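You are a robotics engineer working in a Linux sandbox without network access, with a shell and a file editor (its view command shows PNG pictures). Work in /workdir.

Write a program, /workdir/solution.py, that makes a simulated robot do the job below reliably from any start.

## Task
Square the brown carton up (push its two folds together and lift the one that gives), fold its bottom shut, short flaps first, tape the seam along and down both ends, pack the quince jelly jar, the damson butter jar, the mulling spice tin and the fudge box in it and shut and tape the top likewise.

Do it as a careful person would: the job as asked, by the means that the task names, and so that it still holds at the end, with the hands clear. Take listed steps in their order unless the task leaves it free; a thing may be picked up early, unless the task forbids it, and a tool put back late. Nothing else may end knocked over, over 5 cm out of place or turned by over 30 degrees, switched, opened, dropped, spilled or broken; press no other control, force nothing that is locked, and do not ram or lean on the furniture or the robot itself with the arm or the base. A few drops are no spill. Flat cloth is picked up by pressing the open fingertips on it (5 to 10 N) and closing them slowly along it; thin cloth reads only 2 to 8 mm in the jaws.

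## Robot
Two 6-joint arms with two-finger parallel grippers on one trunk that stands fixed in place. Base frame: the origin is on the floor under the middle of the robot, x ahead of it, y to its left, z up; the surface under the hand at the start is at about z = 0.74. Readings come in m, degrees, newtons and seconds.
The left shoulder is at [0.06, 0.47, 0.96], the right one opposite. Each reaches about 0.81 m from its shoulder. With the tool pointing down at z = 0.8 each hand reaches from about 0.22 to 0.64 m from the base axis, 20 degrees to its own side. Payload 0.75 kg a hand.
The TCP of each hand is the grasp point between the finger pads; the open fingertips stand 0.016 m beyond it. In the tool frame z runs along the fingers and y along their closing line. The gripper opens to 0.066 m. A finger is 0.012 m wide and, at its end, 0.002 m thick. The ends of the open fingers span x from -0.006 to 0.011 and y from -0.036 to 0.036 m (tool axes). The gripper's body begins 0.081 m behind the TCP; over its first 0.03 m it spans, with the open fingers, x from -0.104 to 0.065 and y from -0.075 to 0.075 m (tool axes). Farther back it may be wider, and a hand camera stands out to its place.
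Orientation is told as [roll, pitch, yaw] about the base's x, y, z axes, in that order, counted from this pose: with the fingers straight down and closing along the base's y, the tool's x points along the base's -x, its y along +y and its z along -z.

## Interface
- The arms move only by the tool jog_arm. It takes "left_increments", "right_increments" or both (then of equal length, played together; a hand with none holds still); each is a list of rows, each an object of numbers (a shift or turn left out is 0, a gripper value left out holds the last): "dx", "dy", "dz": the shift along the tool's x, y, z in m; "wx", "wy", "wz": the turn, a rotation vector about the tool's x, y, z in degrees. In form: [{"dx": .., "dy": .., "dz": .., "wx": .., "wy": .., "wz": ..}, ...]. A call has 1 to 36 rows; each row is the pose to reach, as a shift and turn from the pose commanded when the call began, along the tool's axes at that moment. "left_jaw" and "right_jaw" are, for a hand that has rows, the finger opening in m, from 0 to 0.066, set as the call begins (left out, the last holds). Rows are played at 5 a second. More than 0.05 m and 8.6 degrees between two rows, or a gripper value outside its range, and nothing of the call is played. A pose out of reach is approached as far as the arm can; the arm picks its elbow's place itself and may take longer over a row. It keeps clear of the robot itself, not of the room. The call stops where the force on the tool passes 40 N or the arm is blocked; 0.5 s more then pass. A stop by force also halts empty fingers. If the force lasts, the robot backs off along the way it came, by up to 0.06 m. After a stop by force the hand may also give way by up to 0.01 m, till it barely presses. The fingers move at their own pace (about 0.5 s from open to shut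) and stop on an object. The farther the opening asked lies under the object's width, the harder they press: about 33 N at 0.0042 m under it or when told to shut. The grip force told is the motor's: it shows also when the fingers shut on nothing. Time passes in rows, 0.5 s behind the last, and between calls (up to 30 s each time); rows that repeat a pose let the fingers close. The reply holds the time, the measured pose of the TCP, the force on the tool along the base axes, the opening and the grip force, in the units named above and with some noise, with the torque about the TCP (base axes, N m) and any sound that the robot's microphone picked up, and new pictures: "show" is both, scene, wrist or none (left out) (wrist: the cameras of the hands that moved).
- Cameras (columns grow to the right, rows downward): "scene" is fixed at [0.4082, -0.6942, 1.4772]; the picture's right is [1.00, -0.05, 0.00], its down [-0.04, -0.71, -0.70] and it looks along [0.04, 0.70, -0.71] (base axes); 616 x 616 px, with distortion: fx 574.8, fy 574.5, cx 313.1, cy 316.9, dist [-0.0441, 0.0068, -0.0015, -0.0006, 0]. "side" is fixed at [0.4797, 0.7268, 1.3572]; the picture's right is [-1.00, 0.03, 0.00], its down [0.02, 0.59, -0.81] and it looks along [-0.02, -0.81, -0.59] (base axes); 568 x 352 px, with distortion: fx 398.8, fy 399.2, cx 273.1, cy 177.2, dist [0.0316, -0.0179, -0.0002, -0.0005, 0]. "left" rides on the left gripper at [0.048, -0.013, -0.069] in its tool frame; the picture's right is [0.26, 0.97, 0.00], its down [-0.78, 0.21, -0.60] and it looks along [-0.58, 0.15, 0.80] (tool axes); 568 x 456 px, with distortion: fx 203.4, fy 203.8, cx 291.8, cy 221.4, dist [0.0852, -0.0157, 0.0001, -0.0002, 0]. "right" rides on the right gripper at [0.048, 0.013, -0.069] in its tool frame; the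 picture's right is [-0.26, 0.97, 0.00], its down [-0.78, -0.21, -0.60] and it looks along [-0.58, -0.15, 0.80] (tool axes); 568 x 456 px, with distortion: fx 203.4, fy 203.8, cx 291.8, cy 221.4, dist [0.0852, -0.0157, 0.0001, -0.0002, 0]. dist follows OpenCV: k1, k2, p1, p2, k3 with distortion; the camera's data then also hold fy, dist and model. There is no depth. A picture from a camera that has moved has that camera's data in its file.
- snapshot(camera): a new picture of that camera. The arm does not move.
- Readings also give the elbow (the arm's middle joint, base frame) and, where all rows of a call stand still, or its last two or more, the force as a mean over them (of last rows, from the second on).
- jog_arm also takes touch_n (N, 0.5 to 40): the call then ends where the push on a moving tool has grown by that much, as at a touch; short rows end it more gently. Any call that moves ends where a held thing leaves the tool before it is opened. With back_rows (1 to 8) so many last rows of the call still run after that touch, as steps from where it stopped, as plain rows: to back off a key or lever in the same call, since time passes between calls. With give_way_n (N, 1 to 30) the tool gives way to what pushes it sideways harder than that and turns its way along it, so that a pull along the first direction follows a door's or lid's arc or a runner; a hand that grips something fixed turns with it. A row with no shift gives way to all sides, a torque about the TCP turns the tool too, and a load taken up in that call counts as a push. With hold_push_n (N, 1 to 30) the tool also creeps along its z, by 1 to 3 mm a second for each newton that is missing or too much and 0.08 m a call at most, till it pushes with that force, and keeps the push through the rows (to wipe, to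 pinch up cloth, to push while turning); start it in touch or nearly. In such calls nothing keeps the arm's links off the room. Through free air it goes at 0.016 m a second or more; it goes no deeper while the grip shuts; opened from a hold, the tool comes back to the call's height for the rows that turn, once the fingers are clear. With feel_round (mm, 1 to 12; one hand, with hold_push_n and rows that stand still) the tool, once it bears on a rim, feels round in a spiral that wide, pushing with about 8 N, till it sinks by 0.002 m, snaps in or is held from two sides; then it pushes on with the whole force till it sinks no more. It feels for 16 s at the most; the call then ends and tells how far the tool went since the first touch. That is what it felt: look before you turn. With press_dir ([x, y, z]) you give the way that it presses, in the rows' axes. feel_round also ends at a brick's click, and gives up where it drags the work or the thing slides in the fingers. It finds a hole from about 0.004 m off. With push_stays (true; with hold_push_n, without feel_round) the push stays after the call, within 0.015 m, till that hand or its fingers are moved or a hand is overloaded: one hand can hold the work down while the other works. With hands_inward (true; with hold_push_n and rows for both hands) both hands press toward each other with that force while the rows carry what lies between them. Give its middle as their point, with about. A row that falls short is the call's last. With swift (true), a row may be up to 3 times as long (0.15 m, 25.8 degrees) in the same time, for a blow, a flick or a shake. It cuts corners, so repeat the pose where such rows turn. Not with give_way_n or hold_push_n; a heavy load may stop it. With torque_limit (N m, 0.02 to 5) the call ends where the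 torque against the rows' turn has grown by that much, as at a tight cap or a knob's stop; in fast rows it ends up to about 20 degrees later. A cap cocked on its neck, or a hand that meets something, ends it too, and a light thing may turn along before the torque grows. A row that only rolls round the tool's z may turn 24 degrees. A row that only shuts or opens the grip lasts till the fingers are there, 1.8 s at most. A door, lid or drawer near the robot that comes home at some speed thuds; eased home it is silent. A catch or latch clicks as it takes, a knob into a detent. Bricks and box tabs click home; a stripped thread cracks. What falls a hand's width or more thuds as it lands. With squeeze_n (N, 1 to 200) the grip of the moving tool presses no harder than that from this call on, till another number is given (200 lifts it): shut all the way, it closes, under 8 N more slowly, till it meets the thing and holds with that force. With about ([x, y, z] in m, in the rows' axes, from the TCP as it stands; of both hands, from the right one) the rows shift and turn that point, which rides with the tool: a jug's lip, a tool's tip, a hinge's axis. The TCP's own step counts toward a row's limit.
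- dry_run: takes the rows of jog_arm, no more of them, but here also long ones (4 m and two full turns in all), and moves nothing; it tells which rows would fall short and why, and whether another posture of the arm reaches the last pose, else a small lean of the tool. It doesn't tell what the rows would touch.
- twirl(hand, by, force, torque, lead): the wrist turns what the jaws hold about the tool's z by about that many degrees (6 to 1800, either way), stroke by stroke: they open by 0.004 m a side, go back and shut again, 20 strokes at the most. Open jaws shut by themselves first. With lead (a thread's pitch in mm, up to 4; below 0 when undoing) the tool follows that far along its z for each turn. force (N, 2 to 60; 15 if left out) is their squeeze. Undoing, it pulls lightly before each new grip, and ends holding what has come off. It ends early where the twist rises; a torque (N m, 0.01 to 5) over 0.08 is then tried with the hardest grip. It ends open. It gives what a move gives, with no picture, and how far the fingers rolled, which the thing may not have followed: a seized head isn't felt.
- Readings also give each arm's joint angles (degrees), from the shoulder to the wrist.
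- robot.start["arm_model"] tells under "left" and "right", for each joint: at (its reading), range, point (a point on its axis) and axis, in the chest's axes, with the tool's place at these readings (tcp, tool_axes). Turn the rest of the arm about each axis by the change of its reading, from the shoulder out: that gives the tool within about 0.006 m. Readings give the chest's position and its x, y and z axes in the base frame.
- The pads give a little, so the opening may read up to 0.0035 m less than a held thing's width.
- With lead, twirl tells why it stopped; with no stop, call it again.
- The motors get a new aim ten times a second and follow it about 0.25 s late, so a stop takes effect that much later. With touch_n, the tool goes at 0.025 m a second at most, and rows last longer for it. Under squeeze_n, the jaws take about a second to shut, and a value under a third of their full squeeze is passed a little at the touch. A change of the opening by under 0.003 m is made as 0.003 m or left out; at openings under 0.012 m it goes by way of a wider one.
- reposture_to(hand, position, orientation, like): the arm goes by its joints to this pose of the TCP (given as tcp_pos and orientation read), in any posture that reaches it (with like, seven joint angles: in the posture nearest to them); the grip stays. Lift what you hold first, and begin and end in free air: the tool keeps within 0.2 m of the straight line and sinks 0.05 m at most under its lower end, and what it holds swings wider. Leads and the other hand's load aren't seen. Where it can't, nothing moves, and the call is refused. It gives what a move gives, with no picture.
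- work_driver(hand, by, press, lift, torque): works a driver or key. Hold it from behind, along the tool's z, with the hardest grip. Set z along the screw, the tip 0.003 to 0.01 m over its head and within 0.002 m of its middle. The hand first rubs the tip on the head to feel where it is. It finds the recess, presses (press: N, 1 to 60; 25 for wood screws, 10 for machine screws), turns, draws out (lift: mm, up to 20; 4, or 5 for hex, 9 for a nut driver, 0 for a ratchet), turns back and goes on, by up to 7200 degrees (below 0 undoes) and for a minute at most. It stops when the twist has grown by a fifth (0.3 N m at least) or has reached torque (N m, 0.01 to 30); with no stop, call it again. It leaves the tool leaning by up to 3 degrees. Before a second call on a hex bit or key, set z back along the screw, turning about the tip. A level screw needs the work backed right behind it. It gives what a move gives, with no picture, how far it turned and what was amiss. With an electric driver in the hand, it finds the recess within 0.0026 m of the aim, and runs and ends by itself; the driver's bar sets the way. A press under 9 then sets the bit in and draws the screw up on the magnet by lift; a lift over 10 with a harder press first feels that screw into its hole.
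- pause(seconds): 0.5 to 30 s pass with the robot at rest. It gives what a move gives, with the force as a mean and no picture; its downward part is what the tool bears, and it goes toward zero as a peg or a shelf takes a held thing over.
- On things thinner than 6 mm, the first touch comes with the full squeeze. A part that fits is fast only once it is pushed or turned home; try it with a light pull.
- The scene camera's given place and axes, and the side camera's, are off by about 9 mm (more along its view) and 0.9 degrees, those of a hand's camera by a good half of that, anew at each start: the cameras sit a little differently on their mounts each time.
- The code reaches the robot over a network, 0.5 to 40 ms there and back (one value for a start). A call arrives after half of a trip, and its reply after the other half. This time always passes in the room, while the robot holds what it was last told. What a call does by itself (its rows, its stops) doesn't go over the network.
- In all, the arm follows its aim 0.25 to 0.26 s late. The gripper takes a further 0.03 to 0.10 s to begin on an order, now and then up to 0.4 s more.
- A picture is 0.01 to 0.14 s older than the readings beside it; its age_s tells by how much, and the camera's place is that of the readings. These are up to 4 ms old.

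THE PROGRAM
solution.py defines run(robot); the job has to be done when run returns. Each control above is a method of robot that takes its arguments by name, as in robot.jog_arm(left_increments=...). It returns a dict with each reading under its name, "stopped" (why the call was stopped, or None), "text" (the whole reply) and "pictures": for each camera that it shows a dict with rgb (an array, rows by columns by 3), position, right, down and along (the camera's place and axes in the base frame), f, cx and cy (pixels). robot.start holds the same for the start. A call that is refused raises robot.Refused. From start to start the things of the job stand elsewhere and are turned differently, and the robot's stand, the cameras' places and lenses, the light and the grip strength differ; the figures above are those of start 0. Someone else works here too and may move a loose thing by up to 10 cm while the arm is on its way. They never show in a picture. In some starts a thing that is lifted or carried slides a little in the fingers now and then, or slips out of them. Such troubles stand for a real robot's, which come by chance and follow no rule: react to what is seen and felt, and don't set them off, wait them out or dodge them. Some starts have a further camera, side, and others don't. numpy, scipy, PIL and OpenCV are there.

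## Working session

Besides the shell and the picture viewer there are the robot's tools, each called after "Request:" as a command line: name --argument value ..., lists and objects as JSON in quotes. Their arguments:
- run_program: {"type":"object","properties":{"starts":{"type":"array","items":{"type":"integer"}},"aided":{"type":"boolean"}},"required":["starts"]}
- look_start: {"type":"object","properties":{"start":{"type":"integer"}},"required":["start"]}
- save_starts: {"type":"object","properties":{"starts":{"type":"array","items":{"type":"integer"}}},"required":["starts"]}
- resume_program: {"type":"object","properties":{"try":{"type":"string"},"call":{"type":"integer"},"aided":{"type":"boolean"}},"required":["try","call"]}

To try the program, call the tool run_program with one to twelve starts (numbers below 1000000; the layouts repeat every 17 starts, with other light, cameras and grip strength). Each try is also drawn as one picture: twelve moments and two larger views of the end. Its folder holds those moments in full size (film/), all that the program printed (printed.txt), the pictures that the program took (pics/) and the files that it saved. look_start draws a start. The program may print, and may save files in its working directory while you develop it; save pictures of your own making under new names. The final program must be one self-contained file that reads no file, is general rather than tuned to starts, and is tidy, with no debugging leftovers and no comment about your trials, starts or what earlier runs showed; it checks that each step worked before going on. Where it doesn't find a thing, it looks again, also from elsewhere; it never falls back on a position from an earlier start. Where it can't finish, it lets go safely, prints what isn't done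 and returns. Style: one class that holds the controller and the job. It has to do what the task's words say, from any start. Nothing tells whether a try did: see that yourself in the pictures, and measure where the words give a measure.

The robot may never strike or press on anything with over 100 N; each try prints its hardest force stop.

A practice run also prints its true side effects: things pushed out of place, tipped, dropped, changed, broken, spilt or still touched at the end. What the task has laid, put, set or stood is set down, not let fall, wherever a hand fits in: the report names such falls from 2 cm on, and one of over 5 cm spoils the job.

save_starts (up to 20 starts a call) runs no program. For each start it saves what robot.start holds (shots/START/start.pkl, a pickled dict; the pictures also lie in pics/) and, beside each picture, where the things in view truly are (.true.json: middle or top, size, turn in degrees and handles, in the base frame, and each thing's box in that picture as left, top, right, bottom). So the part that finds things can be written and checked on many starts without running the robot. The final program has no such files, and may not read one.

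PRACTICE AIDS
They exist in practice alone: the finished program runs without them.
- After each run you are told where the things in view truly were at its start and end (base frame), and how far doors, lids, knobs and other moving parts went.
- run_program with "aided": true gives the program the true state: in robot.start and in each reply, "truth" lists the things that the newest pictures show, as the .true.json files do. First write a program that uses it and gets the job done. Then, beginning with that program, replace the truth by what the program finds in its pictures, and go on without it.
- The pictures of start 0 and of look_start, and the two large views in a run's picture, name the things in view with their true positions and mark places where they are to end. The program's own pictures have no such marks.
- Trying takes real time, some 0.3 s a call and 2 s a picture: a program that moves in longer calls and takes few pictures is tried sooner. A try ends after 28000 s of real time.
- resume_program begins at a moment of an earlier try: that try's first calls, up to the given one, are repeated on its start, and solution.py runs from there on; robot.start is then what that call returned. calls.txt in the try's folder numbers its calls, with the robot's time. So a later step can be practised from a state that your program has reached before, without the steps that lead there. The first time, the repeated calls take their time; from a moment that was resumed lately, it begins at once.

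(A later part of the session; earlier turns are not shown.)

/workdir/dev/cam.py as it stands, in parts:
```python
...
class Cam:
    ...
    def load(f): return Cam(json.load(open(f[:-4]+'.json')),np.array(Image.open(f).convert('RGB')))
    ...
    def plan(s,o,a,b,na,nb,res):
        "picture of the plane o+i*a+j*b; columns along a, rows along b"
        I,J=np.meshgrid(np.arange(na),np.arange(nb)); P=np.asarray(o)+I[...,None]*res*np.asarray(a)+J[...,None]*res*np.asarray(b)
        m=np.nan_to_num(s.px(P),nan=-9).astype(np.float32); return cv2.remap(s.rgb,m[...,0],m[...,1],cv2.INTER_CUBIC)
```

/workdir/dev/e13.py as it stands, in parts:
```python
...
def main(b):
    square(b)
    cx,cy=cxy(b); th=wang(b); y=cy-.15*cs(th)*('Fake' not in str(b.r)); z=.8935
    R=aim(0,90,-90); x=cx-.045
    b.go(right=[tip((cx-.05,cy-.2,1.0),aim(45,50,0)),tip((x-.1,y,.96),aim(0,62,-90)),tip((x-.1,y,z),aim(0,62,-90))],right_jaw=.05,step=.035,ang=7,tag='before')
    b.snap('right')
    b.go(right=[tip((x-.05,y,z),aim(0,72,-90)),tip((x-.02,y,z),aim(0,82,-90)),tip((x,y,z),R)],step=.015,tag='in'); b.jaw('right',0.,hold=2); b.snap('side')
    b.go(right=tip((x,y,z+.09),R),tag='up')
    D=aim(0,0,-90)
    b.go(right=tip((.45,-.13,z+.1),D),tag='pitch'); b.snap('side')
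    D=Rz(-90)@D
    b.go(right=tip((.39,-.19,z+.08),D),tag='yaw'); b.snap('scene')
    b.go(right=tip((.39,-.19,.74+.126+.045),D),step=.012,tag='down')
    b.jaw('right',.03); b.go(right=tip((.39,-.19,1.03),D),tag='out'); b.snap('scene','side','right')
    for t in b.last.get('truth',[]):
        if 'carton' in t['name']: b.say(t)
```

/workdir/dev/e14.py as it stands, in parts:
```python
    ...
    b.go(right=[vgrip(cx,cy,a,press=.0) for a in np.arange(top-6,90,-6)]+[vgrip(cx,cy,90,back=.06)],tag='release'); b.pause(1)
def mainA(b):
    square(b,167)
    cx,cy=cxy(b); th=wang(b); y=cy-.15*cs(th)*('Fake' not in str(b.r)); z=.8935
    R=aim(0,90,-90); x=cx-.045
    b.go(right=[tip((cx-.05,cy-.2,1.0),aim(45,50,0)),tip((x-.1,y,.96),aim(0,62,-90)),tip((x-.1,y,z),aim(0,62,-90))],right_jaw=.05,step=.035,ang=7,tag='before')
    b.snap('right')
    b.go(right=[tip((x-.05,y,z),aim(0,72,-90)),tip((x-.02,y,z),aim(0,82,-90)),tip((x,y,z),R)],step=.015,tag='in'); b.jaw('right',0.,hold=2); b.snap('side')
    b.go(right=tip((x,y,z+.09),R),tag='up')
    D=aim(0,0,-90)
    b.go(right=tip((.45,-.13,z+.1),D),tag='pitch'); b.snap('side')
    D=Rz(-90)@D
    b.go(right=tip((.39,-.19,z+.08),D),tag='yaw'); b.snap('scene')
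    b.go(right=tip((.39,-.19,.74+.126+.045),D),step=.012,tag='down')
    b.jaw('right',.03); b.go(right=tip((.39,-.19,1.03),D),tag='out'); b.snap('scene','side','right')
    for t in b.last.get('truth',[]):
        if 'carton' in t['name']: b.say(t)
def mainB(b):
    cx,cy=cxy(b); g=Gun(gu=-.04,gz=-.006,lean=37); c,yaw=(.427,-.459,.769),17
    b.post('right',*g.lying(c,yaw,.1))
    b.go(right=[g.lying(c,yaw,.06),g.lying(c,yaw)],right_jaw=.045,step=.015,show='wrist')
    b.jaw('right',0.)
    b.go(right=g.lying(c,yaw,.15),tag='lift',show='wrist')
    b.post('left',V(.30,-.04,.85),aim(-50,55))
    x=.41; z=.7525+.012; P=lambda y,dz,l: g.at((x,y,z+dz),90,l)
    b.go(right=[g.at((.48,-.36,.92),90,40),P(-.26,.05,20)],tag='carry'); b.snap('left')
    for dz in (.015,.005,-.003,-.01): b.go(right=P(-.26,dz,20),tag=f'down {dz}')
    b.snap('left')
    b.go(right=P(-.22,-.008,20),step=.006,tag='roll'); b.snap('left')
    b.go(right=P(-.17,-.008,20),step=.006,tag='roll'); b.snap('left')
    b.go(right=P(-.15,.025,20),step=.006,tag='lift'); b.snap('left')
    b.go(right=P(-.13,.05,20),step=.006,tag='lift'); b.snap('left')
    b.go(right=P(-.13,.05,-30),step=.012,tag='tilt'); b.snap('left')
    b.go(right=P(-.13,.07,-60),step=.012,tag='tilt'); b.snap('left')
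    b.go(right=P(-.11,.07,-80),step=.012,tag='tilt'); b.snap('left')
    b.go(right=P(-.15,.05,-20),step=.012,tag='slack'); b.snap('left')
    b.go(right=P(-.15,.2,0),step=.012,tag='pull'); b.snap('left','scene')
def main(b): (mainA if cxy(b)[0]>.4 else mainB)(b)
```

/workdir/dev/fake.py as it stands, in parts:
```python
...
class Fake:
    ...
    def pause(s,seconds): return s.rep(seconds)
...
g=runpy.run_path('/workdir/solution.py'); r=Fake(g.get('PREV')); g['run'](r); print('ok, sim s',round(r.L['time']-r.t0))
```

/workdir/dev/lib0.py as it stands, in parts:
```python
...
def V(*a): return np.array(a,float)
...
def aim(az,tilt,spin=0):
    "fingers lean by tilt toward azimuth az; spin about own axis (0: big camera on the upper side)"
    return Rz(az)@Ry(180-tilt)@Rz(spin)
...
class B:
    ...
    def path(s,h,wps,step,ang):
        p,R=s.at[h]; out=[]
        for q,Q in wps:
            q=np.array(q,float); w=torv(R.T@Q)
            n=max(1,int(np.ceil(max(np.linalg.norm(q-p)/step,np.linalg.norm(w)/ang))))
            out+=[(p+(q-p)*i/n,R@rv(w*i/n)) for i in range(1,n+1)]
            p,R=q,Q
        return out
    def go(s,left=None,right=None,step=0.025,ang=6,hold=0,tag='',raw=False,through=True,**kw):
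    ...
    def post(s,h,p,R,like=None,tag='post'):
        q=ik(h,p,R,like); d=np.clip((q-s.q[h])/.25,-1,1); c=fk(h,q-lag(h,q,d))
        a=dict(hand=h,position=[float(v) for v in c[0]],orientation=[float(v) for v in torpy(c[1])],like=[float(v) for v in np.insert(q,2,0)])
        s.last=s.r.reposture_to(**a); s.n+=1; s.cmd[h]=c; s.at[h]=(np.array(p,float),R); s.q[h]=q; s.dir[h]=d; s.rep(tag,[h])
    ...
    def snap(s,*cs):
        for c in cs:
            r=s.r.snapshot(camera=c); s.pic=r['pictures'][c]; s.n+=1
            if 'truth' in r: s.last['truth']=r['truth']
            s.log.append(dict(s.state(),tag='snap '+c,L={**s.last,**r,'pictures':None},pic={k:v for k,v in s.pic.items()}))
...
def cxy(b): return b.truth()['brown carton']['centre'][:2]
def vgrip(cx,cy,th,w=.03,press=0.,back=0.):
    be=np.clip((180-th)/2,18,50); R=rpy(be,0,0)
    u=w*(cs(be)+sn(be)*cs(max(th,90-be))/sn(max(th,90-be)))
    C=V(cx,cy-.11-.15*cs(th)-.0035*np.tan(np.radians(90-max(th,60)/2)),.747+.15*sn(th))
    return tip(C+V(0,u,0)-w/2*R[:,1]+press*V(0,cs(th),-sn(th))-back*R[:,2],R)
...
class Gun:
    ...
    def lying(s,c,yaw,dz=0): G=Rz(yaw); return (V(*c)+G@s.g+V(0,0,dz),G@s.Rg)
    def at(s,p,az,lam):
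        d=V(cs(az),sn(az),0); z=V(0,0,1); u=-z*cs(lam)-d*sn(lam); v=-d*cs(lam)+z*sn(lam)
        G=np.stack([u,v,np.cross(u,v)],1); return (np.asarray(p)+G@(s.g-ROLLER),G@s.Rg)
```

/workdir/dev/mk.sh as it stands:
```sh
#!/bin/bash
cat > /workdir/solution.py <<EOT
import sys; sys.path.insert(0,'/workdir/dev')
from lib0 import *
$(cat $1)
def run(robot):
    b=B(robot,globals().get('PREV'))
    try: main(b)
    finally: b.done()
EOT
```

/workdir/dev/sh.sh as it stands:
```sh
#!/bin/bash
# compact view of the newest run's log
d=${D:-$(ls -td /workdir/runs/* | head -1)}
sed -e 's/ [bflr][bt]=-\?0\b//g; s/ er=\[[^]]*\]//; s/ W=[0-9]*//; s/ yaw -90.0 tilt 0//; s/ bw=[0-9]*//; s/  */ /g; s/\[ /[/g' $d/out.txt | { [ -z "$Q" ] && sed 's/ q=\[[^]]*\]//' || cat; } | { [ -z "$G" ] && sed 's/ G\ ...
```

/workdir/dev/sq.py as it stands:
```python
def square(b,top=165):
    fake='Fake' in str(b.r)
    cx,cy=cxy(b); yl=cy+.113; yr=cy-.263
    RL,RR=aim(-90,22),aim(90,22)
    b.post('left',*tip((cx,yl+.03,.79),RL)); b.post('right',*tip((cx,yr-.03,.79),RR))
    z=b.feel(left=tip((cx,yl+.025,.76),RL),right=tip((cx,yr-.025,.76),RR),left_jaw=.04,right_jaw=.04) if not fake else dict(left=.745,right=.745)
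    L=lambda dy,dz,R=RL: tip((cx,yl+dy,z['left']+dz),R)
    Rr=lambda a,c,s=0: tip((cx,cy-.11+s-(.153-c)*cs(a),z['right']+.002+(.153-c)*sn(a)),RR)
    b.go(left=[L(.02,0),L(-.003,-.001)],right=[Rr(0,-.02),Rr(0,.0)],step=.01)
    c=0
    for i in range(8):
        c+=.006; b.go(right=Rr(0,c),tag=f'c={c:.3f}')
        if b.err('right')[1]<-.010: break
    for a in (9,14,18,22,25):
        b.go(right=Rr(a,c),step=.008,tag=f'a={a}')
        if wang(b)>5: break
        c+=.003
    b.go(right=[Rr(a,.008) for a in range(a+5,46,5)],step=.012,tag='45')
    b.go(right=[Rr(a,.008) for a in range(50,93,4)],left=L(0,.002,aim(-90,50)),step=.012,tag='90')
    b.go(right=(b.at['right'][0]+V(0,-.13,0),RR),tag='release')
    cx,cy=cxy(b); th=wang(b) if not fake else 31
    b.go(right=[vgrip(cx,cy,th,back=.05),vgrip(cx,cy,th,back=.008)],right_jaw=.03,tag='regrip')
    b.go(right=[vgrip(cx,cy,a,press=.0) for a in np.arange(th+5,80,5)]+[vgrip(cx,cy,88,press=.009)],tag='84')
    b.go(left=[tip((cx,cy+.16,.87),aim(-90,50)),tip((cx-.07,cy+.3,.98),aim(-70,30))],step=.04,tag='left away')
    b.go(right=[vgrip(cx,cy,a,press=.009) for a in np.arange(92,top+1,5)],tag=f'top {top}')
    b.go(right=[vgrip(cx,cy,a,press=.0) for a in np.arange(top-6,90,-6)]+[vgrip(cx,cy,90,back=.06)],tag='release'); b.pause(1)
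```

View /tmp/m.png

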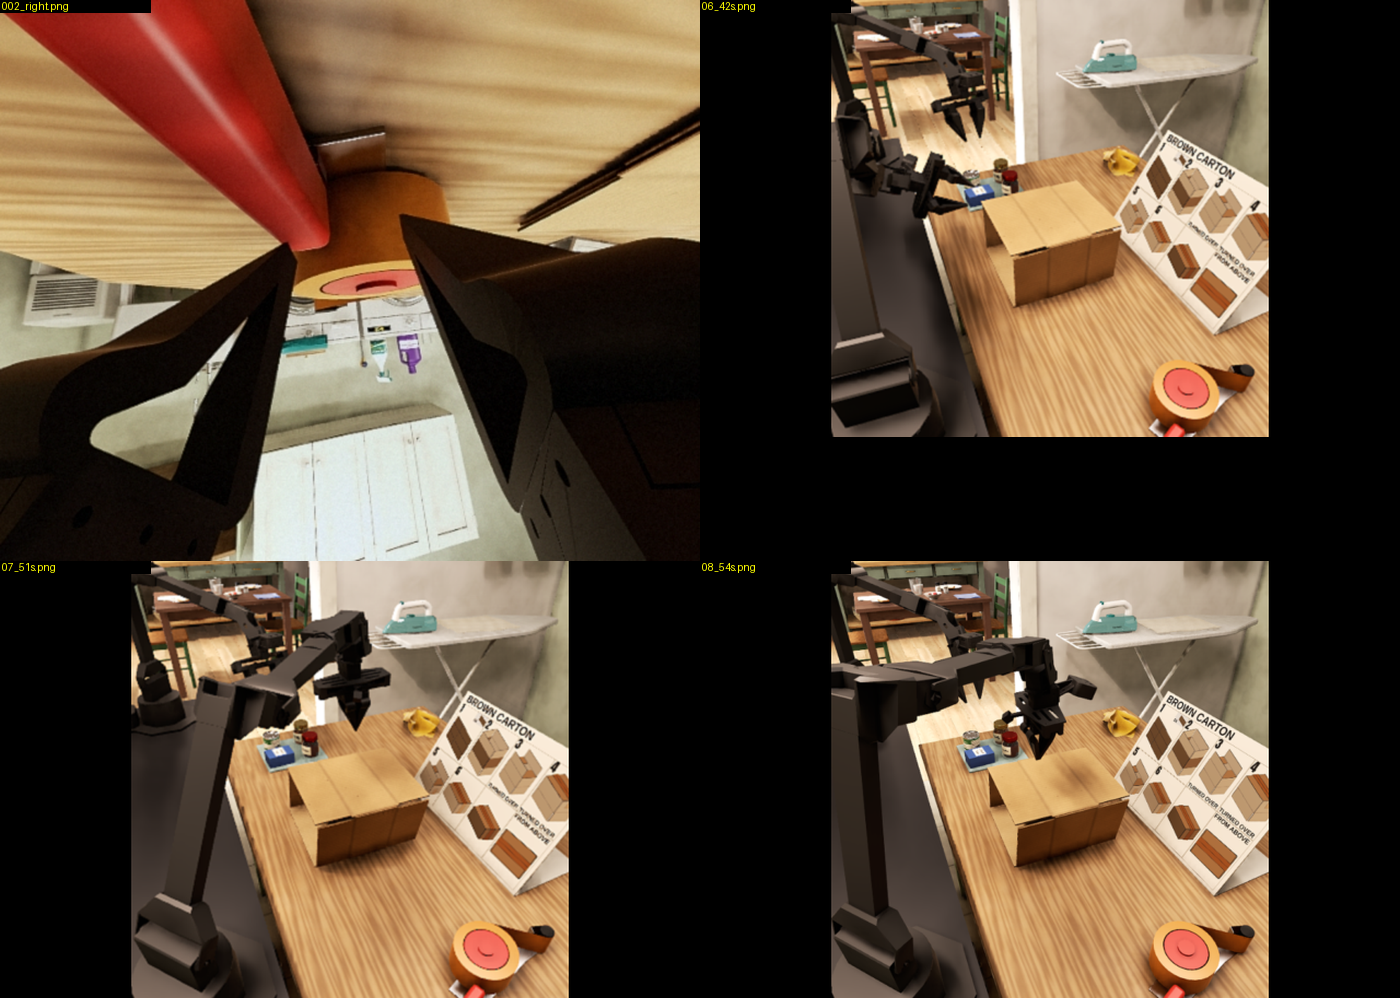

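```bash
cd /workdir; python3 - <<'EOF'
s=open('dev/sq.py').read()
i=s.index("    b.go(right=[vgrip(cx,cy,a,press=.009) for a in np.arange(92")
s=s[:i]+"""    b.go(right=[vgrip(cx,cy,a,press=np.interp(a,(110,135),(.009,.003))) for a in np.arange(92,top+1,5)],tag=f'top {top}'); b.pause(dwell)
    b.go(right=[vgrip(cx,cy,a,press=.0) for a in np.arange(top-6,90,-6)]+[vgrip(cx,cy,90,back=.06)],tag='release'); b.pause(1)
"""
s=s.replace('def square(b,top=165)','def square(b,top=137,dwell=4)')
open('dev/sq.py','w').write(s)
e=open('dev/e14.py').read(); e=e[e.index('def mainA'):]
e=e.replace('square(b,167)','square(b)').replace('gu=-.04,','gu=-.056,')
e=e.replace("b.post('right',*g.lying(c,yaw,.1))","b.post('right',*g.lying(c,yaw,.1),like=V(0,0,140,0,-20,0))")
e=e.replace("b.go(right=[g.at((.48,-.36,.92),90,40),P(-.26,.05,20)],tag='carry'); b.snap('left')","b.post('right',*P(-.26,.13,20),like=V(30,0,120,60,-50,0)); b.snap('left'); b.go(right=P(-.26,.04,20))")
e=e.replace("def main(b): (mainA if cxy(b)[0]>.4 else mainB)(b)","""def mainC(b):
    b.post('left',V(.40,.12,1.0),aim(-90,54))
    for i,(az,w) in enumerate(((0,.066),(90,.066),(0,0.),(90,0.))):
        b.go(right=(V(.40,-.13,.93),aim(az,0)),right_jaw=w,ang=8); b.snap('left')
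def main(b): {.42:mainA,.37:mainB,.47:mainC}[round(cxy(b)[0],2)](b)""")
open('dev/e15.py','w').write(s+e)
EOF
bash dev/mk.sh dev/e15.py; python3 dev/fake.py 1; python3 dev/fake.py 0; python3 dev/fake.py 4; grep -o 'q=.*' /tmp/fk/out.txt | tr '\n' ' '
```

```text
ok, sim s 66
ok, sim s 13
q=[ -16   -6  149 -102  -19   75] q=[-16  21 149 -41 -30  10] q=[-16  21 149 -41 -30  10] q=[ -16  -16  144 -132  -26  108] q=[  71   31  107 -122   20  136] q=[ 56  -1 101 123 -68  63] q=[ 56   4 113 115 -59  80] q=[ 56   7 116 113 -57  85] q=[ 56   8 116 111 -56  87] q=[ 56   9 117 111 -56  89] q=[ 56  10 118 110 -55  90] q=[ 59  15 109 113 -59  88] q=[ 63  21  98 116 -64  85] q=[ 64  22  90 120 -68  79] q=[ 65  23  83 122 -72  74] q=[ 38  -9 138  64 -16 162] q=[ 14   9 152 157  55  73] q=[ 12  39 147 155  90  79] Traceback (most recent call last):
  File "/workdir/dev/fake.py", line 41, in <module>
    g=runpy.run_path('/workdir/solution.py'); r=Fake(g.get('PREV')); g['run'](r); print('ok, sim s',round(r.L['time']-r.t0))
                                                                     ~~~~~~~~^^^
  File "/workdir/solution.py", line 72, in run
    try: main(b)
         ~~~~^^^
  File "/workdir/solution.py", line 69, in main
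    def main(b): {.42:mainA,.37:mainB,.47:mainC}[round(cxy(b)[0],2)](b)
                 ~~~~~~~~~~~~~~~~~~~~~~~~~~~~~~~~~~~~~~~~~~~~~~~~~~~^^^
  File "/workdir/solution.py", line 63, in mainB
    b.go(right=P(-.15,.05,-20),step=.012,tag='slack'); b.snap('left')
    ~~~~^^^^^^^^^^^^^^^^^^^^^^^^^^^^^^^^^^^^^^^^^^^^^
  File "/workdir/dev/lib0.py", line 105, in go
    if margin(q2)<0: raise RuntimeError(f'{h} out of reach {p} {torpy(R)} {q2}')
                     ^^^^^^^^^^^^^^^^^^^^^^^^^^^^^^^^^^^^^^^^^^^^^^^^^^^^^^^^^^^
RuntimeError: right out of reach [ 0.416  -0.2622  0.9559] [-47.0222  42.1346 144.2467] [  35.9731   -6.2561  140.1145   43.4603  -17.3287 -176.1258]
```

```bash
cd /workdir; python3 - <<'EOF'
e=open('dev/e15.py').read()
i=e.index("    b.post('left',V(.30,-.04,.85)"); j=e.index('def mainC')
e=e[:i]+"""    b.post('left',V(.45,-.07,.85),aim(-100,55))
    y=-.2; z=.7525+.012; P=lambda x,dz,l: g.at((x,y,z+dz),180,l)
    b.post('right',*P(.46,.13,20),like=V(0,0,120,90,60,0)); b.snap('left'); b.go(right=P(.46,.04,20))
    for dz in (.015,.005,-.003,-.01): b.go(right=P(.46,dz,20),tag=f'down {dz}')
    b.snap('left')
    b.go(right=P(.42,-.008,20),step=.006,tag='roll'); b.snap('left')
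    b.go(right=P(.38,-.008,20),step=.006,tag='roll'); b.snap('left')
    b.go(right=P(.37,.025,20),step=.006,tag='lift'); b.snap('left')
    b.go(right=P(.35,.05,20),step=.006,tag='lift'); b.snap('left')
    b.go(right=P(.35,.05,-30),step=.012,tag='tilt'); b.snap('left')
    b.go(right=P(.34,.07,-60),step=.012,tag='tilt'); b.snap('left')
    b.go(right=P(.32,.07,-80),step=.012,tag='tilt'); b.snap('left')
    b.go(right=P(.36,.05,-20),step=.012,tag='slack'); b.snap('left')
    b.go(right=P(.36,.2,0),step=.012,tag='pull'); b.snap('left','scene')
"""+e[j:]
open('dev/e15.py','w').write(e)
EOF
bash dev/mk.sh dev/e15.py; python3 dev/fake.py 4; grep -o 'q=.*' /tmp/fk/out.txt | tr '\n' ' '
```

```text
q=[ -16   -6  149 -102  -19   75] q=[-16  21 149 -41 -30  10] q=[-16  21 149 -41 -30  10] q=[ -16  -16  144 -132  -26  108] q=[ 42  57  53  62  52 -91] q=[ 20  -2 102  56  56  76] q=[ 20   4 114  68  47  57] q=[ 20   6 117  72  46  51] q=[ 20   7 118  74  45  48] q=[ 20   8 118  75  45  46] q=[ 20   9 119  77  44  44] q=[ 23   1 127  80  42  42] q=[ 26  -5 134  83  39  41] q=[ 27 -11 132  74  40  52] q=[ 29 -17 133  68  40  62] q=[ 14  32  78  58  85 105] q=[ 11  62  42  67 105 134] Traceback (most recent call last):
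  File "/workdir/dev/fake.py", line 41, in <module>
    g=runpy.run_path('/workdir/solution.py'); r=Fake(g.get('PREV')); g['run'](r); print('ok, sim s',round(r.L['time']-r.t0))
                                                                     ~~~~~~~~^^^
  File "/workdir/solution.py", line 72, in run
    try: main(b)
         ~~~~^^^
  File "/workdir/solution.py", line 69, in main
    def main(b): {.42:mainA,.37:mainB,.47:mainC}[round(cxy(b)[0],2)](b)
                 ~~~~~~~~~~~~~~~~~~~~~~~~~~~~~~~~~~~~~~~~~~~~~~~~~~~^^^
  File "/workdir/solution.py", line 62, in mainB
    b.go(right=P(.32,.07,-80),step=.012,tag='tilt'); b.snap('left')
    ~~~~^^^^^^^^^^^^^^^^^^^^^^^^^^^^^^^^^^^^^^^^^^^
  File "/workdir/dev/lib0.py", line 105, in go
    if margin(q2)<0: raise RuntimeError(f'{h} out of reach {p} {torpy(R)} {q2}')
                     ^^^^^^^^^^^^^^^^^^^^^^^^^^^^^^^^^^^^^^^^^^^^^^^^^^^^^^^^^^^
RuntimeError: right out of reach [ 0.5241 -0.194   0.87  ] [ -77.6449   15.8518 -141.2733] [ 11.4163  70.7862  36.9458  70.5066 108.345  140.3613]
```

```bash
cd /workdir; sed -i 's/P(.32,.07,-80)/P(.29,.07,-75)/; s/P(.34,.07,-60)/P(.32,.07,-60)/' dev/e15.py; bash dev/mk.sh dev/e15.py; python3 dev/fake.py 4
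```

```text
ok, sim s 38
```

Request:
run_program --starts '[1,4,0]' --aided true

```text
start 1: the program ran to its end; ended at 64 s after 37 calls; force stops 0; side effects: none; picture: runs/019_start1/film.png
truly, at the start (base frame, m): brown carton middle [0.42, -0.14, 0.742], turned -90.0 degrees; quince jelly jar middle [0.458, 0.311, 0.784], turned -84.0 degrees; brown carton inside top [0.375, -0.14, 0.818], turned -90.0 degrees; damson butter jar middle [0.459, 0.221, 0.784], turned -84.0 degrees; mulling spice tin middle [0.358, 0.31, 0.773], turned -98.0 degrees; fudge box middle [0.359, 0.22, 0.766], turned -87.0 degrees; brown carton left bottom flap middle [0.335, -0.105, 0.748], turned to 0.0 degrees (shut 90.0, open 0.0); brown carton front bottom flap middle [0.331, -0.14, 0.742], turned to 0.0 degrees (shut 90.0, open 0.0); preserves board middle [0.409, 0.265, 0.744], turned -90.0 degrees; brown carton left wall middle [0.42, -0.105, 0.748], turned to 2.0 degrees (shut 90.0, open 0.0); brown carton back bottom flap middle [0.331, -0.29, 0.751], turned to 0.0 degrees (shut 90.0, open 0.0); brown carton right bottom flap middle [0.335, -0.325, 0.744], turned to -0.0 degrees (shut 90.0, open 0.0); brown carton back wall middle [0.42, -0.29, 0.751], turned to 178.0 degrees (shut 90.0, open 0.0); brown carton left top flap middle [0.505, -0.105, 0.748], turned to 0.0 degrees (shut 90.0, open 0.0); brown carton front top flap middle [0.509, -0.14, 0.742], turned to 0.0 degrees (shut 90.0, open 0.0); brown carton right wall middle [0.42, -0.325, 0.744], turned to 2.0 degrees (shut 90.0, open 0.0)
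truly, at the end (base frame, m): brown carton middle [0.423, -0.063, 0.742], turned -90.0 degrees; quince jelly jar middle [0.458, 0.311, 0.784], turned -84.0 degrees; brown carton inside top [0.379, -0.063, 0.818], turned -90.0 degrees; damson butter jar middle [0.459, 0.221, 0.784], turned -84.0 degrees; mulling spice tin middle [0.358, 0.31, 0.773], turned -98.0 degrees; fudge box middle [0.359, 0.22, 0.766], turned -87.0 degrees; brown carton back wall middle [0.424, -0.187, 0.829], turned to 146.0 degrees (shut 90.0, open 0.0); brown carton back bottom flap middle [0.335, -0.188, 0.829], turned to 0.0 degrees (shut 90.0, open 0.0); brown carton back top flap middle [0.513, -0.187, 0.829], turned to 0.0 degrees (shut 90.0, open 0.0); brown carton right wall middle [0.424, -0.237, 0.784], turned to 34.0 degrees (shut 90.0, open 0.0); brown carton right bottom flap middle [0.339, -0.237, 0.784], turned to -0.0 degrees (shut 90.0, open 0.0); brown carton left bottom flap middle [0.338, -0.015, 0.787], turned to 0.0 degrees (shut 90.0, open 0.0); preserves board middle [0.409, 0.265, 0.744], turned -90.0 degrees; brown carton left wall middle [0.423, -0.014, 0.787], turned to 34.0 degrees (shut 90.0, open 0.0); brown carton right top flap middle [0.509, -0.236, 0.784], turned to -0.0 degrees (shut 90.0, open 0.0); brown carton left top flap middle [0.508, -0.014, 0.787], turned to 0.0 degrees (shut 90.0, open 0.0)
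truly, parts that move: brown carton left bottom flap turns from 90 (shut) to 0 (open) degrees: 0 at the start, 0 to 0 on the way, 0 at the end; brown carton front bottom flap turns from 90 (shut) to 0 (open) degrees: 0 at the start, 0 to 0.2 on the way, 0.2 at the end; brown carton left wall turns from 90 (shut) to 0 (open) degrees: 2 at the start, 2 to 92.4 on the way, 34 at the end; brown carton back bottom flap turns from 90 (shut) to 0 (open) degrees: 0 at the start, 0 to 0 on the way, 0 at the end; brown carton right bottom flap turns from 90 (shut) to 0 (open) degrees: -0 at the start, -0 to -0 on the way, -0 at the end; brown carton back wall turns from 90 (shut) to 0 (open) degrees: 178 at the start, 87.6 to 178 on the way, 146 at the end; brown carton left top flap turns from 90 (shut) to 0 (open) degrees: 0 at the start, 0 to 0 on the way, 0 at the end; brown carton front top flap turns from 90 (shut) to 0 (open) degrees: 0 at the start, 0 to 0.1 on the way, 0.1 at the end

start 4: the program ran to its end; ended at 40 s after 32 calls; force stops 1, the hardest at 43 N; side effects: none; picture: runs/019_start4/film.png
truly, at the start (base frame, m): brown carton middle [0.37, -0.04, 0.742], turned -90.0 degrees; quince jelly jar middle [0.446, 0.358, 0.784], turned -79.0 degrees; brown carton inside top [0.325, -0.04, 0.818], turned -90.0 degrees; damson butter jar middle [0.453, 0.268, 0.784], turned -79.0 degrees; mulling spice tin middle [0.347, 0.35, 0.773], turned -93.0 degrees; fudge box middle [0.354, 0.26, 0.766], turned -82.0 degrees; brown carton left wall middle [0.37, -0.005, 0.748], turned to 2.0 degrees (shut 90.0, open 0.0); brown carton left bottom flap middle [0.285, -0.005, 0.748], turned to 0.0 degrees (shut 90.0, open 0.0); brown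 carton front bottom flap middle [0.281, -0.04, 0.742], turned to 0.0 degrees (shut 90.0, open 0.0); brown carton left top flap middle [0.455, -0.005, 0.748], turned to 0.0 degrees (shut 90.0, open 0.0); brown carton front top flap middle [0.459, -0.04, 0.742], turned to 0.0 degrees (shut 90.0, open 0.0); brown carton back wall middle [0.37, -0.19, 0.751], turned to 178.0 degrees (shut 90.0, open 0.0); brown carton back bottom flap middle [0.281, -0.19, 0.751], turned to 0.0 degrees (shut 90.0, open 0.0); brown carton back top flap middle [0.459, -0.19, 0.751], turned to 0.0 degrees (shut 90.0, open 0.0); preserves board middle [0.4, 0.309, 0.744], turned -85.0 degrees; carton leaflet middle [0.696, -0.008, 0.873], turned -107.0 degrees
truly, at the end (base frame, m): brown carton middle [0.37, -0.04, 0.742], turned -90.0 degrees; quince jelly jar middle [0.446, 0.358, 0.784], turned -79.0 degrees; brown carton inside top [0.325, -0.04, 0.818], turned -90.0 degrees; damson butter jar middle [0.453, 0.268, 0.784], turned -79.0 degrees; mulling spice tin middle [0.347, 0.35, 0.773], turned -93.0 degrees; fudge box middle [0.354, 0.26, 0.766], turned -82.0 degrees; brown carton front top flap middle [0.459, -0.04, 0.742], turned to 0.0 degrees (shut 90.0, open 0.0); brown carton left top flap middle [0.455, -0.005, 0.748], turned to 0.0 degrees (shut 90.0, open 0.0); brown carton left wall middle [0.37, -0.005, 0.748], turned to 2.0 degrees (shut 90.0, open 0.0); brown carton back top flap middle [0.459, -0.19, 0.751], turned to 0.0 degrees (shut 90.0, open 0.0); brown carton back wall middle [0.37, -0.19, 0.751], turned to 178.0 degrees (shut 90.0, open 0.0); brown carton front bottom flap middle [0.281, -0.04, 0.742], turned to 0.0 degrees (shut 90.0, open 0.0); brown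 carton left bottom flap middle [0.285, -0.005, 0.748], turned to 0.0 degrees (shut 90.0, open 0.0); brown carton back bottom flap middle [0.281, -0.19, 0.751], turned to 0.0 degrees (shut 90.0, open 0.0); carton leaflet middle [0.696, -0.008, 0.873], turned -107.0 degrees; red tape gun middle [0.444, -0.453, 0.769], turned 14.0 degrees
truly, parts that move: brown carton left wall turns from 90 (shut) to 0 (open) degrees: 2 at the start, 2 to 2 on the way, 2 at the end; brown carton left bottom flap turns from 90 (shut) to 0 (open) degrees: 0 at the start, 0 to 0 on the way, 0 at the end; brown carton front bottom flap turns from 90 (shut) to 0 (open) degrees: 0 at the start, 0 to 0 on the way, 0 at the end; brown carton left top flap turns from 90 (shut) to 0 (open) degrees: 0 at the start, 0 to 0 on the way, 0 at the end; brown carton front top flap turns from 90 (shut) to 0 (open) degrees: 0 at the start, 0 to 0 on the way, 0 at the end; brown carton back wall turns from 90 (shut) to 0 (open) degrees: 178 at the start, 178 to 178 on the way, 178 at the end; brown carton back bottom flap turns from 90 (shut) to 0 (open) degrees: 0 at the start, 0 to 0 on the way, 0 at the end; brown carton back top flap turns from 90 (shut) to 0 (open) degrees: 0 at the start, 0 to 0 on the way, 0 at the end

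start 0: the program ran to its end; ended at 13 s after 9 calls; force stops 0; side effects: none; picture: runs/019_start0/film.png
truly, at the start (base frame, m): brown carton middle [0.47, -0.14, 0.742], turned -90.0 degrees; quince jelly jar middle [0.616, 0.315, 0.784], turned -86.0 degrees; brown carton inside top [0.425, -0.14, 0.818], turned -90.0 degrees; damson butter jar middle [0.614, 0.225, 0.784], turned -86.0 degrees; mulling spice tin middle [0.516, 0.318, 0.773], turned -100.0 degrees; fudge box middle [0.514, 0.228, 0.766], turned -89.0 degrees; brown carton left bottom flap middle [0.385, -0.105, 0.748], turned to 0.0 degrees (shut 90.0, open 0.0); brown carton front bottom flap middle [0.381, -0.14, 0.742], turned to 0.0 degrees (shut 90.0, open 0.0); brown carton left wall middle [0.47, -0.105, 0.748], turned to 2.0 degrees (shut 90.0, open 0.0); brown carton back bottom flap middle [0.381, -0.29, 0.751], turned to 0.0 degrees (shut 90.0, open 0.0); brown carton left top flap middle [0.555, -0.105, 0.748], turned to 0.0 degrees (shut 90.0, open 0.0); brown carton front top flap middle [0.559, -0.14, 0.742], turned to 0.0 degrees (shut 90.0, open 0.0); brown carton back wall middle [0.47, -0.29, 0.751], turned to 178.0 degrees (shut 90.0, open 0.0); brown carton right bottom flap middle [0.385, -0.325, 0.744], turned to -0.0 degrees (shut 90.0, open 0.0); brown carton right wall middle [0.47, -0.325, 0.744], turned to 2.0 degrees (shut 90.0, open 0.0); brown carton back top flap middle [0.559, -0.29, 0.751], turned to 0.0 degrees (shut 90.0, open 0.0)
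truly, at the end (base frame, m): brown carton middle [0.47, -0.14, 0.742], turned -90.0 degrees; quince jelly jar middle [0.616, 0.315, 0.784], turned -86.0 degrees; brown carton inside top [0.425, -0.14, 0.818], turned -90.0 degrees; damson butter jar middle [0.614, 0.225, 0.784], turned -86.0 degrees; mulling spice tin middle [0.516, 0.318, 0.773], turned -100.0 degrees; fudge box middle [0.514, 0.228, 0.766], turned -89.0 degrees; brown carton left bottom flap middle [0.385, -0.105, 0.748], turned to 0.0 degrees (shut 90.0, open 0.0); brown carton front bottom flap middle [0.381, -0.14, 0.742], turned to 0.0 degrees (shut 90.0, open 0.0); brown carton left wall middle [0.47, -0.105, 0.748], turned to 2.0 degrees (shut 90.0, open 0.0); brown carton back bottom flap middle [0.381, -0.29, 0.751], turned to 0.0 degrees (shut 90.0, open 0.0); brown carton left top flap middle [0.555, -0.105, 0.748], turned to 0.0 degrees (shut 90.0, open 0.0); brown carton front top flap middle [0.559, -0.14, 0.742], turned to 0.0 degrees (shut 90.0, open 0.0); brown carton back wall middle [0.47, -0.29, 0.751], turned to 178.0 degrees (shut 90.0, open 0.0); brown carton right bottom flap middle [0.385, -0.325, 0.744], turned to -0.0 degrees (shut 90.0, open 0.0); brown carton right wall middle [0.47, -0.325, 0.744], turned to 2.0 degrees (shut 90.0, open 0.0); brown carton back top flap middle [0.559, -0.29, 0.751], turned to 0.0 degrees (shut 90.0, open 0.0)
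truly, parts that move: brown carton left bottom flap turns from 90 (shut) to 0 (open) degrees: 0 at the start, 0 to 0 on the way, 0 at the end; brown carton front bottom flap turns from 90 (shut) to 0 (open) degrees: 0 at the start, 0 to 0 on the way, 0 at the end; brown carton left wall turns from 90 (shut) to 0 (open) degrees: 2 at the start, 2 to 2 on the way, 2 at the end; brown carton back bottom flap turns from 90 (shut) to 0 (open) degrees: 0 at the start, 0 to 0 on the way, 0 at the end; brown carton left top flap turns from 90 (shut) to 0 (open) degrees: 0 at the start, 0 to 0 on the way, 0 at the end; brown carton front top flap turns from 90 (shut) to 0 (open) degrees: 0 at the start, 0 to 0 on the way, 0 at the end; brown carton back wall turns from 90 (shut) to 0 (open) degrees: 178 at the start, 178 to 178 on the way, 178 at the end; brown carton right bottom flap turns from 90 (shut) to 0 (open) degrees: -0 at the start, -0 to -0 on the way, -0 at the end
```

```bash
cd /workdir; D=runs/019_start1 bash dev/sh.sh | tail -n +19 | cut -c1-200 | head -24; echo; D=runs/019_start4 G=1 bash dev/sh.sh | sed 's/ lw=2//; s/ rw=2//'| cut -c1-240
```

```text
[17] left away t=30.4 C[0.423, -0.063, 0.742] rw=35  | l p=[0.346 0.161 0.991] e=[1 0 -3] F=[11 -8 1] w=0.0401 g=0
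[18] top 137 t=33.1 C[0.423, -0.063, 0.742] lw=34 rw=34  | r p=[0.419 -0.154 0.857] e=[1 -1 1] F=[-12 -9 0] w=0.0302 g=0
[19] pause t=37.6 C[0.423, -0.063, 0.742] lw=34 rw=34 
[20] release t=40.2 C[0.423, -0.063, 0.742] lw=34 rw=34  | r p=[0.418 -0.302 0.937] e=[0 1 -3] F=[-2 0 -9] w=0.0302 g=0
[21] pause t=41.7 C[0.423, -0.063, 0.742] lw=34 rw=34 
[22] before t=46.8 C[0.423, -0.063, 0.742] lw=34 rw=34  | r p=[0.264 -0.186 0.902] e=[0 1 1] F=[1 4 5] w=0.0502 g=0
[24] in t=49.0 C[0.423, -0.063, 0.742] lw=34 rw=34  | r p=[0.361 -0.187 0.893] e=[-1 0 0] F=[-3 -8 8] w=0.0502 g=0
[25] jaw 0.0 t=50.3 C[0.423, -0.063, 0.742] lw=34 rw=34  | r p=[0.362 -0.186 0.893] e=[0 1 0] F=[-3 -6 7] w=0.0 g=24
[27] up t=51.6 C[0.423, -0.063, 0.742] lw=34 rw=34  | r p=[0.362 -0.187 0.981] e=[0 0 -2] F=[1 4 -8] w=0.0 g=24
[28] pitch t=55.1 C[0.423, -0.063, 0.742] lw=34 rw=34  | r p=[0.449 -0.13 1.01 ] e=[-1 0 0] F=[-18 -15 -8] w=0.0 g=24
[30] yaw t=58.8 C[0.423, -0.063, 0.742] lw=34 rw=34  | r p=[0.39 -0.188 0.988] e=[0 2 -1] F=[13 12 4] w=0.0 g=24
[32] down t=60.5 C[0.423, -0.063, 0.742] lw=34 rw=34  | r p=[0.39 -0.189 0.928] e=[0 1 1] F=[2 3 6] w=0.0 g=23
[33] jaw 0.03 t=62.9 C[0.423, -0.063, 0.742] lw=34 rw=34  | r p=[0.39 -0.189 0.928] e=[0 1 1] F=[-2 -1 -2] w=0.03 g=0
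[34] out t=64.4 C[0.423, -0.063, 0.742] lw=34 rw=34  | r p=[0.39 -0.19 1.044] e=[0 -1 -2] F=[-1 0 -8] w=0.03 g=0 |{'name': 'brown carton', 'centre': [0.423, -0.063, 0.742], 'size': [0.22, 0.101, 0.004


[1] post t=3.0 C[0.37, -0.04, 0.742] G[0.427, -0.459, 0.769] yaw 17.0 tilt 0  | r p=[0.38 -0.491 0.862] e=[2 0 -1] F=[14 -2 -5] w=0.066 g=0
[2] t=5.0 stopped in row 7 (right hand): the force on the tool passed its limit at 43 N (the readings are from after the stop); the commanded pose is now the measured one C[0.37, -0.04, 0.742] G[0.445, -0.458, 0.769] yaw 18.0 tilt 0  | r p=
[3] jaw 0.0 t=6.3 C[0.37, -0.04, 0.742] G[0.444, -0.453, 0.769] yaw 14.0 tilt 0  | r p=[0.394 -0.495 0.805] e=[0 -1 1] F=[5 1 -2] w=0.0 g=19 | > stops so far: 1, the hardest at 43 N
[4] lift t=8.0 C[0.37, -0.04, 0.742] G[0.444, -0.453, 0.769] yaw 14.0 tilt 0  | r p=[0.373 -0.493 0.916] e=[-5 -1 3] F=[0 2 -9] w=0.0 g=19 | > stops so far: 1, the hardest at 43 N
[5] post t=10.2 C[0.37, -0.04, 0.742] G[0.444, -0.453, 0.769] yaw 14.0 tilt 0  | l p=[0.45 -0.069 0.851] e=[0 1 1] F=[-18 17 5] w=0.066 g=0 | > stops so far: 1, the hardest at 43 N
[6] post t=14.8 C[0.37, -0.04, 0.742]  | r p=[0.424 -0.195 1.09 ] e=[0 -1 -1] F=[-12 -4 -5] w=0.0 g=19 | > stops so far: 1, the hardest at 43 N
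[8] t=16.1 C[0.37, -0.04, 0.742]  | r p=[0.424 -0.193 1.002] e=[0 1 0] F=[3 0 6] w=0.0 g=18 | > stops so far: 1, the hardest at 43 N
[9] down 0.015 t=17.0 C[0.37, -0.04, 0.742]  | r p=[0.425 -0.193 0.977] e=[1 1 1] F=[4 -1 6] w=0.0 g=19 | > stops so far: 1, the hardest at 43 N
[10] down 0.005 t=17.7 C[0.37, -0.04, 0.742]  | r p=[0.424 -0.193 0.968] e=[0 1 1] F=[3 -1 6] w=0.0 g=19 | > stops so far: 1, the hardest at 43 N
[11] down -0.003 t=18.4 C[0.37, -0.04, 0.742]  | r p=[0.425 -0.192 0.959] e=[1 2 0] F=[4 1 5] w=0.0 g=19 | > stops so far: 1, the hardest at 43 N
[12] down -0.01 t=19.2 C[0.37, -0.04, 0.742]  | r p=[0.424 -0.193 0.952] e=[0 1 0] F=[3 1 5] w=0.0 g=19 | > stops so far: 1, the hardest at 43 N
[14] roll t=21.1 C[0.37, -0.04, 0.742]  | r p=[0.384 -0.193 0.951] e=[0 1 -3] F=[14 3 -3] w=0.0 g=18 | > stops so far: 1, the hardest at 43 N
[16] roll t=23.0 C[0.37, -0.04, 0.742]  | r p=[0.344 -0.193 0.952] e=[0 1 -1] F=[14 4 -2] w=0.0 g=19 | > stops so far: 1, the hardest at 43 N
[18] lift t=24.7 C[0.37, -0.04, 0.742]  | r p=[0.334 -0.195 0.982] e=[0 -1 -5] F=[1 1 -9] w=0.0 g=19 | > stops so far: 1, the hardest at 43 N
[20] lift t=26.5 C[0.37, -0.04, 0.742]  | r p=[0.313 -0.194 1.009] e=[-1 0 -2] F=[13 5 -1] w=0.0 g=20 | > stops so far: 1, the hardest at 43 N
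[22] tilt t=30.1 C[0.37, -0.04, 0.742]  | r p=[0.477 -0.196 0.969] e=[-1 -2 0] F=[-19 -2 -1] w=0.0 g=19 | > stops so far: 1, the hardest at 43 N
[24] tilt t=31.8 C[0.37, -0.04, 0.742]  | r p=[0.51 -0.194 0.904] e=[2 0 0] F=[-25 -4 3] w=0.0 g=19 | > stops so far: 1, the hardest at 43 N
[26] tilt t=33.4 C[0.37, -0.04, 0.742]  | r p=[0.492 -0.195 0.854] e=[2 -1 1] F=[2 0 3] w=0.0 g=19 | > stops so far: 1, the hardest at 43 N
[28] slack t=36.3 C[0.37, -0.04, 0.742]  | r p=[0.46 -0.193 0.986] e=[1 1 -3] F=[18 4 0] w=0.0 g=18 | > stops so far: 1, the hardest at 43 N
[30] pull t=40.0 C[0.37, -0.04, 0.742]  | r p=[0.394 -0.195 1.16 ] e=[1 -1 -2] F=[6 0 -1] w=0.0 g=18 | > stops so far: 1, the hardest at 43 N
```

```bash
cd /workdir; D=runs/019_start1 bash dev/sh.sh | sed -n '8,19p' | cut -c1-230; D=runs/018_start1 bash dev/sh.sh | sed -n '8,14p' | cut -c1-230; python3 dev/mont.py n=2 w=750 runs/019_start0/pics/00[3579]_left.png
```

```text
felt {'left': np.float64(0.7452), 'right': np.float64(0.7456)}
[7] t=9.5 C[0.42, -0.14, 0.742] lw=2 rw=2  | l p=[0.422 -0.023 0.76 ] e=[2 1 1] F=[-16 18 6] w=0.0398 g=0 | r p=[0.421 -0.41 0.762] e=[1 -1 -1] F=[12 -2 -7] w=0.0401 g=0
[8] c=0.006 t=10.2 C[0.419, -0.138, 0.742] lw=2 rw=2  | r p=[0.421 -0.406 0.762] e=[1 -3 -1] F=[7 -4 -7] w=0.0401 g=0
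[9] c=0.012 t=10.9 C[0.419, -0.137, 0.742] lw=2 rw=2  | r p=[0.422 -0.405 0.762] e=[2 -8 -1] F=[9 -8 -8] w=0.0401 g=0
[10] c=0.018 t=11.6 C[0.419, -0.135, 0.742] yaw -91.0 tilt 0 lw=2 rw=2  | r p=[0.423 -0.404 0.762] e=[3 -13 -1] F=[9 -13 -6] w=0.0401 g=0
[11] a=9 t=12.8 C[0.418, -0.135, 0.743] yaw -91.0 tilt 1 lw=7 rw=7  | r p=[0.421 -0.401 0.78 ] e=[1 -12 -3] F=[4 -12 -8] w=0.0401 g=0
[12] 45 t=16.1 C[0.419, -0.136, 0.743] yaw -91.0 tilt 1 lw=42 rw=42  | r p=[0.421 -0.366 0.862] e=[1 -5 -1] F=[-2 -5 -9] w=0.0401 g=0
[13] 90 t=19.0 C[0.418, -0.139, 0.746] yaw -91.0 tilt 2 lw=92 rw=92  | l p=[0.425 -0.01 0.757] e=[5 5 -1] F=[2 2 3] w=0.0401 g=0 | r p=[0.422 -0.258 0.91 ] e=[2 -2 3] F=[-10 -7 4] w=0.0401 g=0
[14] release t=20.7 C[0.418, -0.146, 0.742] yaw -89.0 tilt 0 lw=32 rw=32  | r p=[0.42 -0.386 0.907] e=[0 0 0] F=[13 0 -4] w=0.0401 g=0
[15] regrip t=24.9 C[0.418, -0.146, 0.742] yaw -89.0 tilt 0 lw=32 rw=32  | r p=[0.419 -0.372 0.831] e=[1 -1 1] F=[3 -2 4] w=0.03 g=0
[16] 84 t=28.1 C[0.422, -0.141, 0.742] yaw -89.0 tilt 0 lw=86 rw=86  | r p=[0.422 -0.266 0.901] e=[5 -1 13] F=[-10 -5 4] w=0.0305 g=1
[17] left away t=30.4 C[0.423, -0.063, 0.742] rw=35  | l p=[0.346 0.161 0.991] e=[1 0 -3] F=[11 -8 1] w=0.0401 g=0
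felt {'left': np.float64(0.7453), 'right': np.float64(0.7456)}
[7] t=9.5 C[0.42, -0.14, 0.742] lw=2 rw=2  | l p=[0.421 -0.024 0.761] e=[1 1 2] F=[-14 18 4] w=0.0401 g=0 | r p=[0.421 -0.41 0.762] e=[1 -1 -1] F=[12 -2 -8] w=0.0401 g=0
[8] c=0.006 t=10.2 C[0.42, -0.138, 0.742] lw=2 rw=2  | r p=[0.421 -0.407 0.762] e=[1 -4 -1] F=[11 -4 -8] w=0.0401 g=0
[9] c=0.012 t=10.9 C[0.419, -0.137, 0.742] lw=2 rw=2  | r p=[0.422 -0.406 0.761] e=[2 -9 -1] F=[8 -9 -6] w=0.0401 g=0
[10] c=0.018 t=11.6 C[0.42, -0.136, 0.742] yaw -91.0 tilt 0 lw=2 rw=2  | r p=[0.423 -0.404 0.761] e=[3 -13 -1] F=[8 -13 -7] w=0.0401 g=0
[11] a=9 t=12.8 C[0.419, -0.134, 0.746] yaw -91.0 tilt 2 lw=2 rw=2  | r p=[0.421 -0.402 0.78 ] e=[1 -13 -3] F=[4 -12 -9] w=0.0401 g=0
[12] a=14 t=13.7 C[0.42, -0.133, 0.742] yaw -91.0 tilt 0 lw=12 rw=12  | r p=[0.42 -0.398 0.792] e=[1 -14 -3] F=[5 -12 -6] w=0.0401 g=0
1
```

View /tmp/m.png

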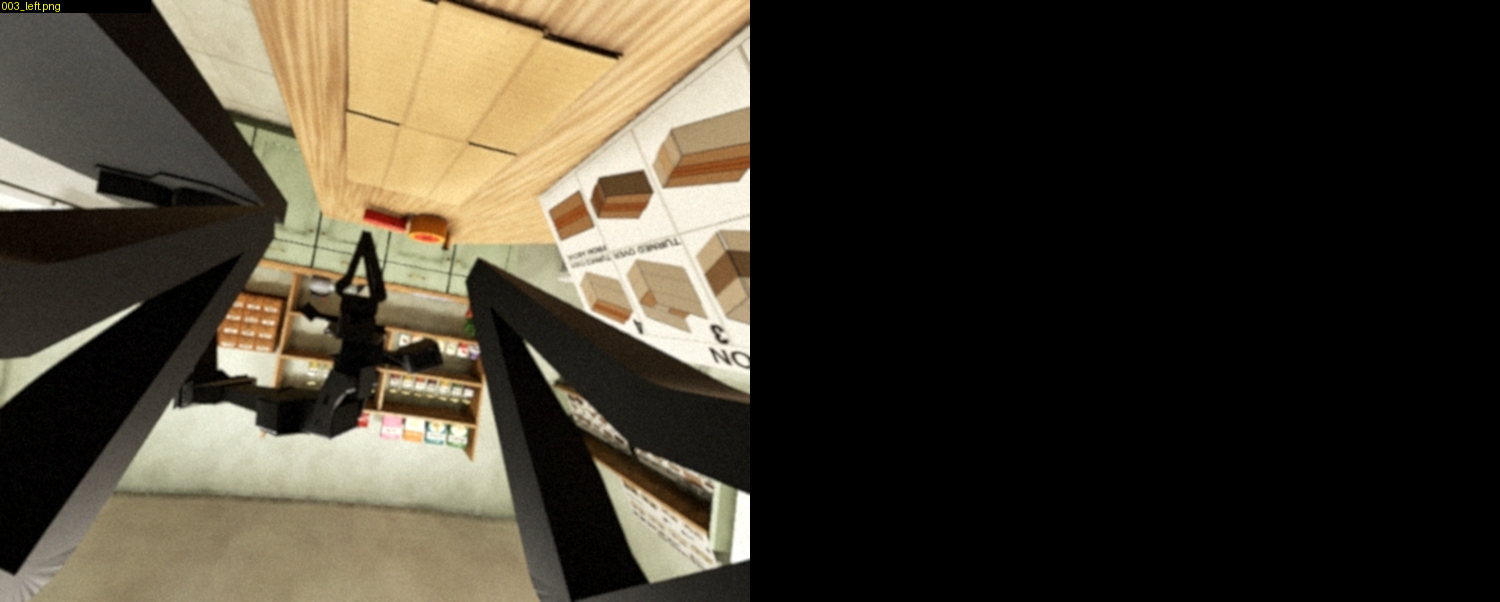

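```bash
cd /workdir; ls runs/019_start0/pics | grep png | tr '\n' ' '; cat > dev/an4.py <<'EOF'
import sys,glob; sys.path.insert(0,'/workdir/dev')
from cam import *
ims=[]; res=.0006
for f in sorted(glob.glob('runs/019_start0/pics/*_left.png'))[1:]:
    c=Cam.load(f); im=c.plan((.28,-.13,1.15),(1,0,0),(0,0,-1),400,450,res).copy()
    im=(255*(im/255.)**.55).astype(np.uint8)
    for k in range(-12,13,2): cv2.line(im,(int((.12+k*.01)/res),0),(int((.12+k*.01)/res),450),(255,0,0) if k==0 else (0,120,255),1)
    for k in range(-2,22,2): cv2.line(im,(0,int((.22-k*.01)/res)),(400,int((.22-k*.01)/res)),(255,0,0) if k in(0,10) else (0,120,255),1)
    ims.append(im)
Image.fromarray(np.hstack(ims)).save('/tmp/m.png')
EOF
python3 dev/an4.py
```

```text
000_left.png 000_right.png 000_scene.png 000_side.png 003_left.png 006_left.png 008_left.png 011_left.png 
```

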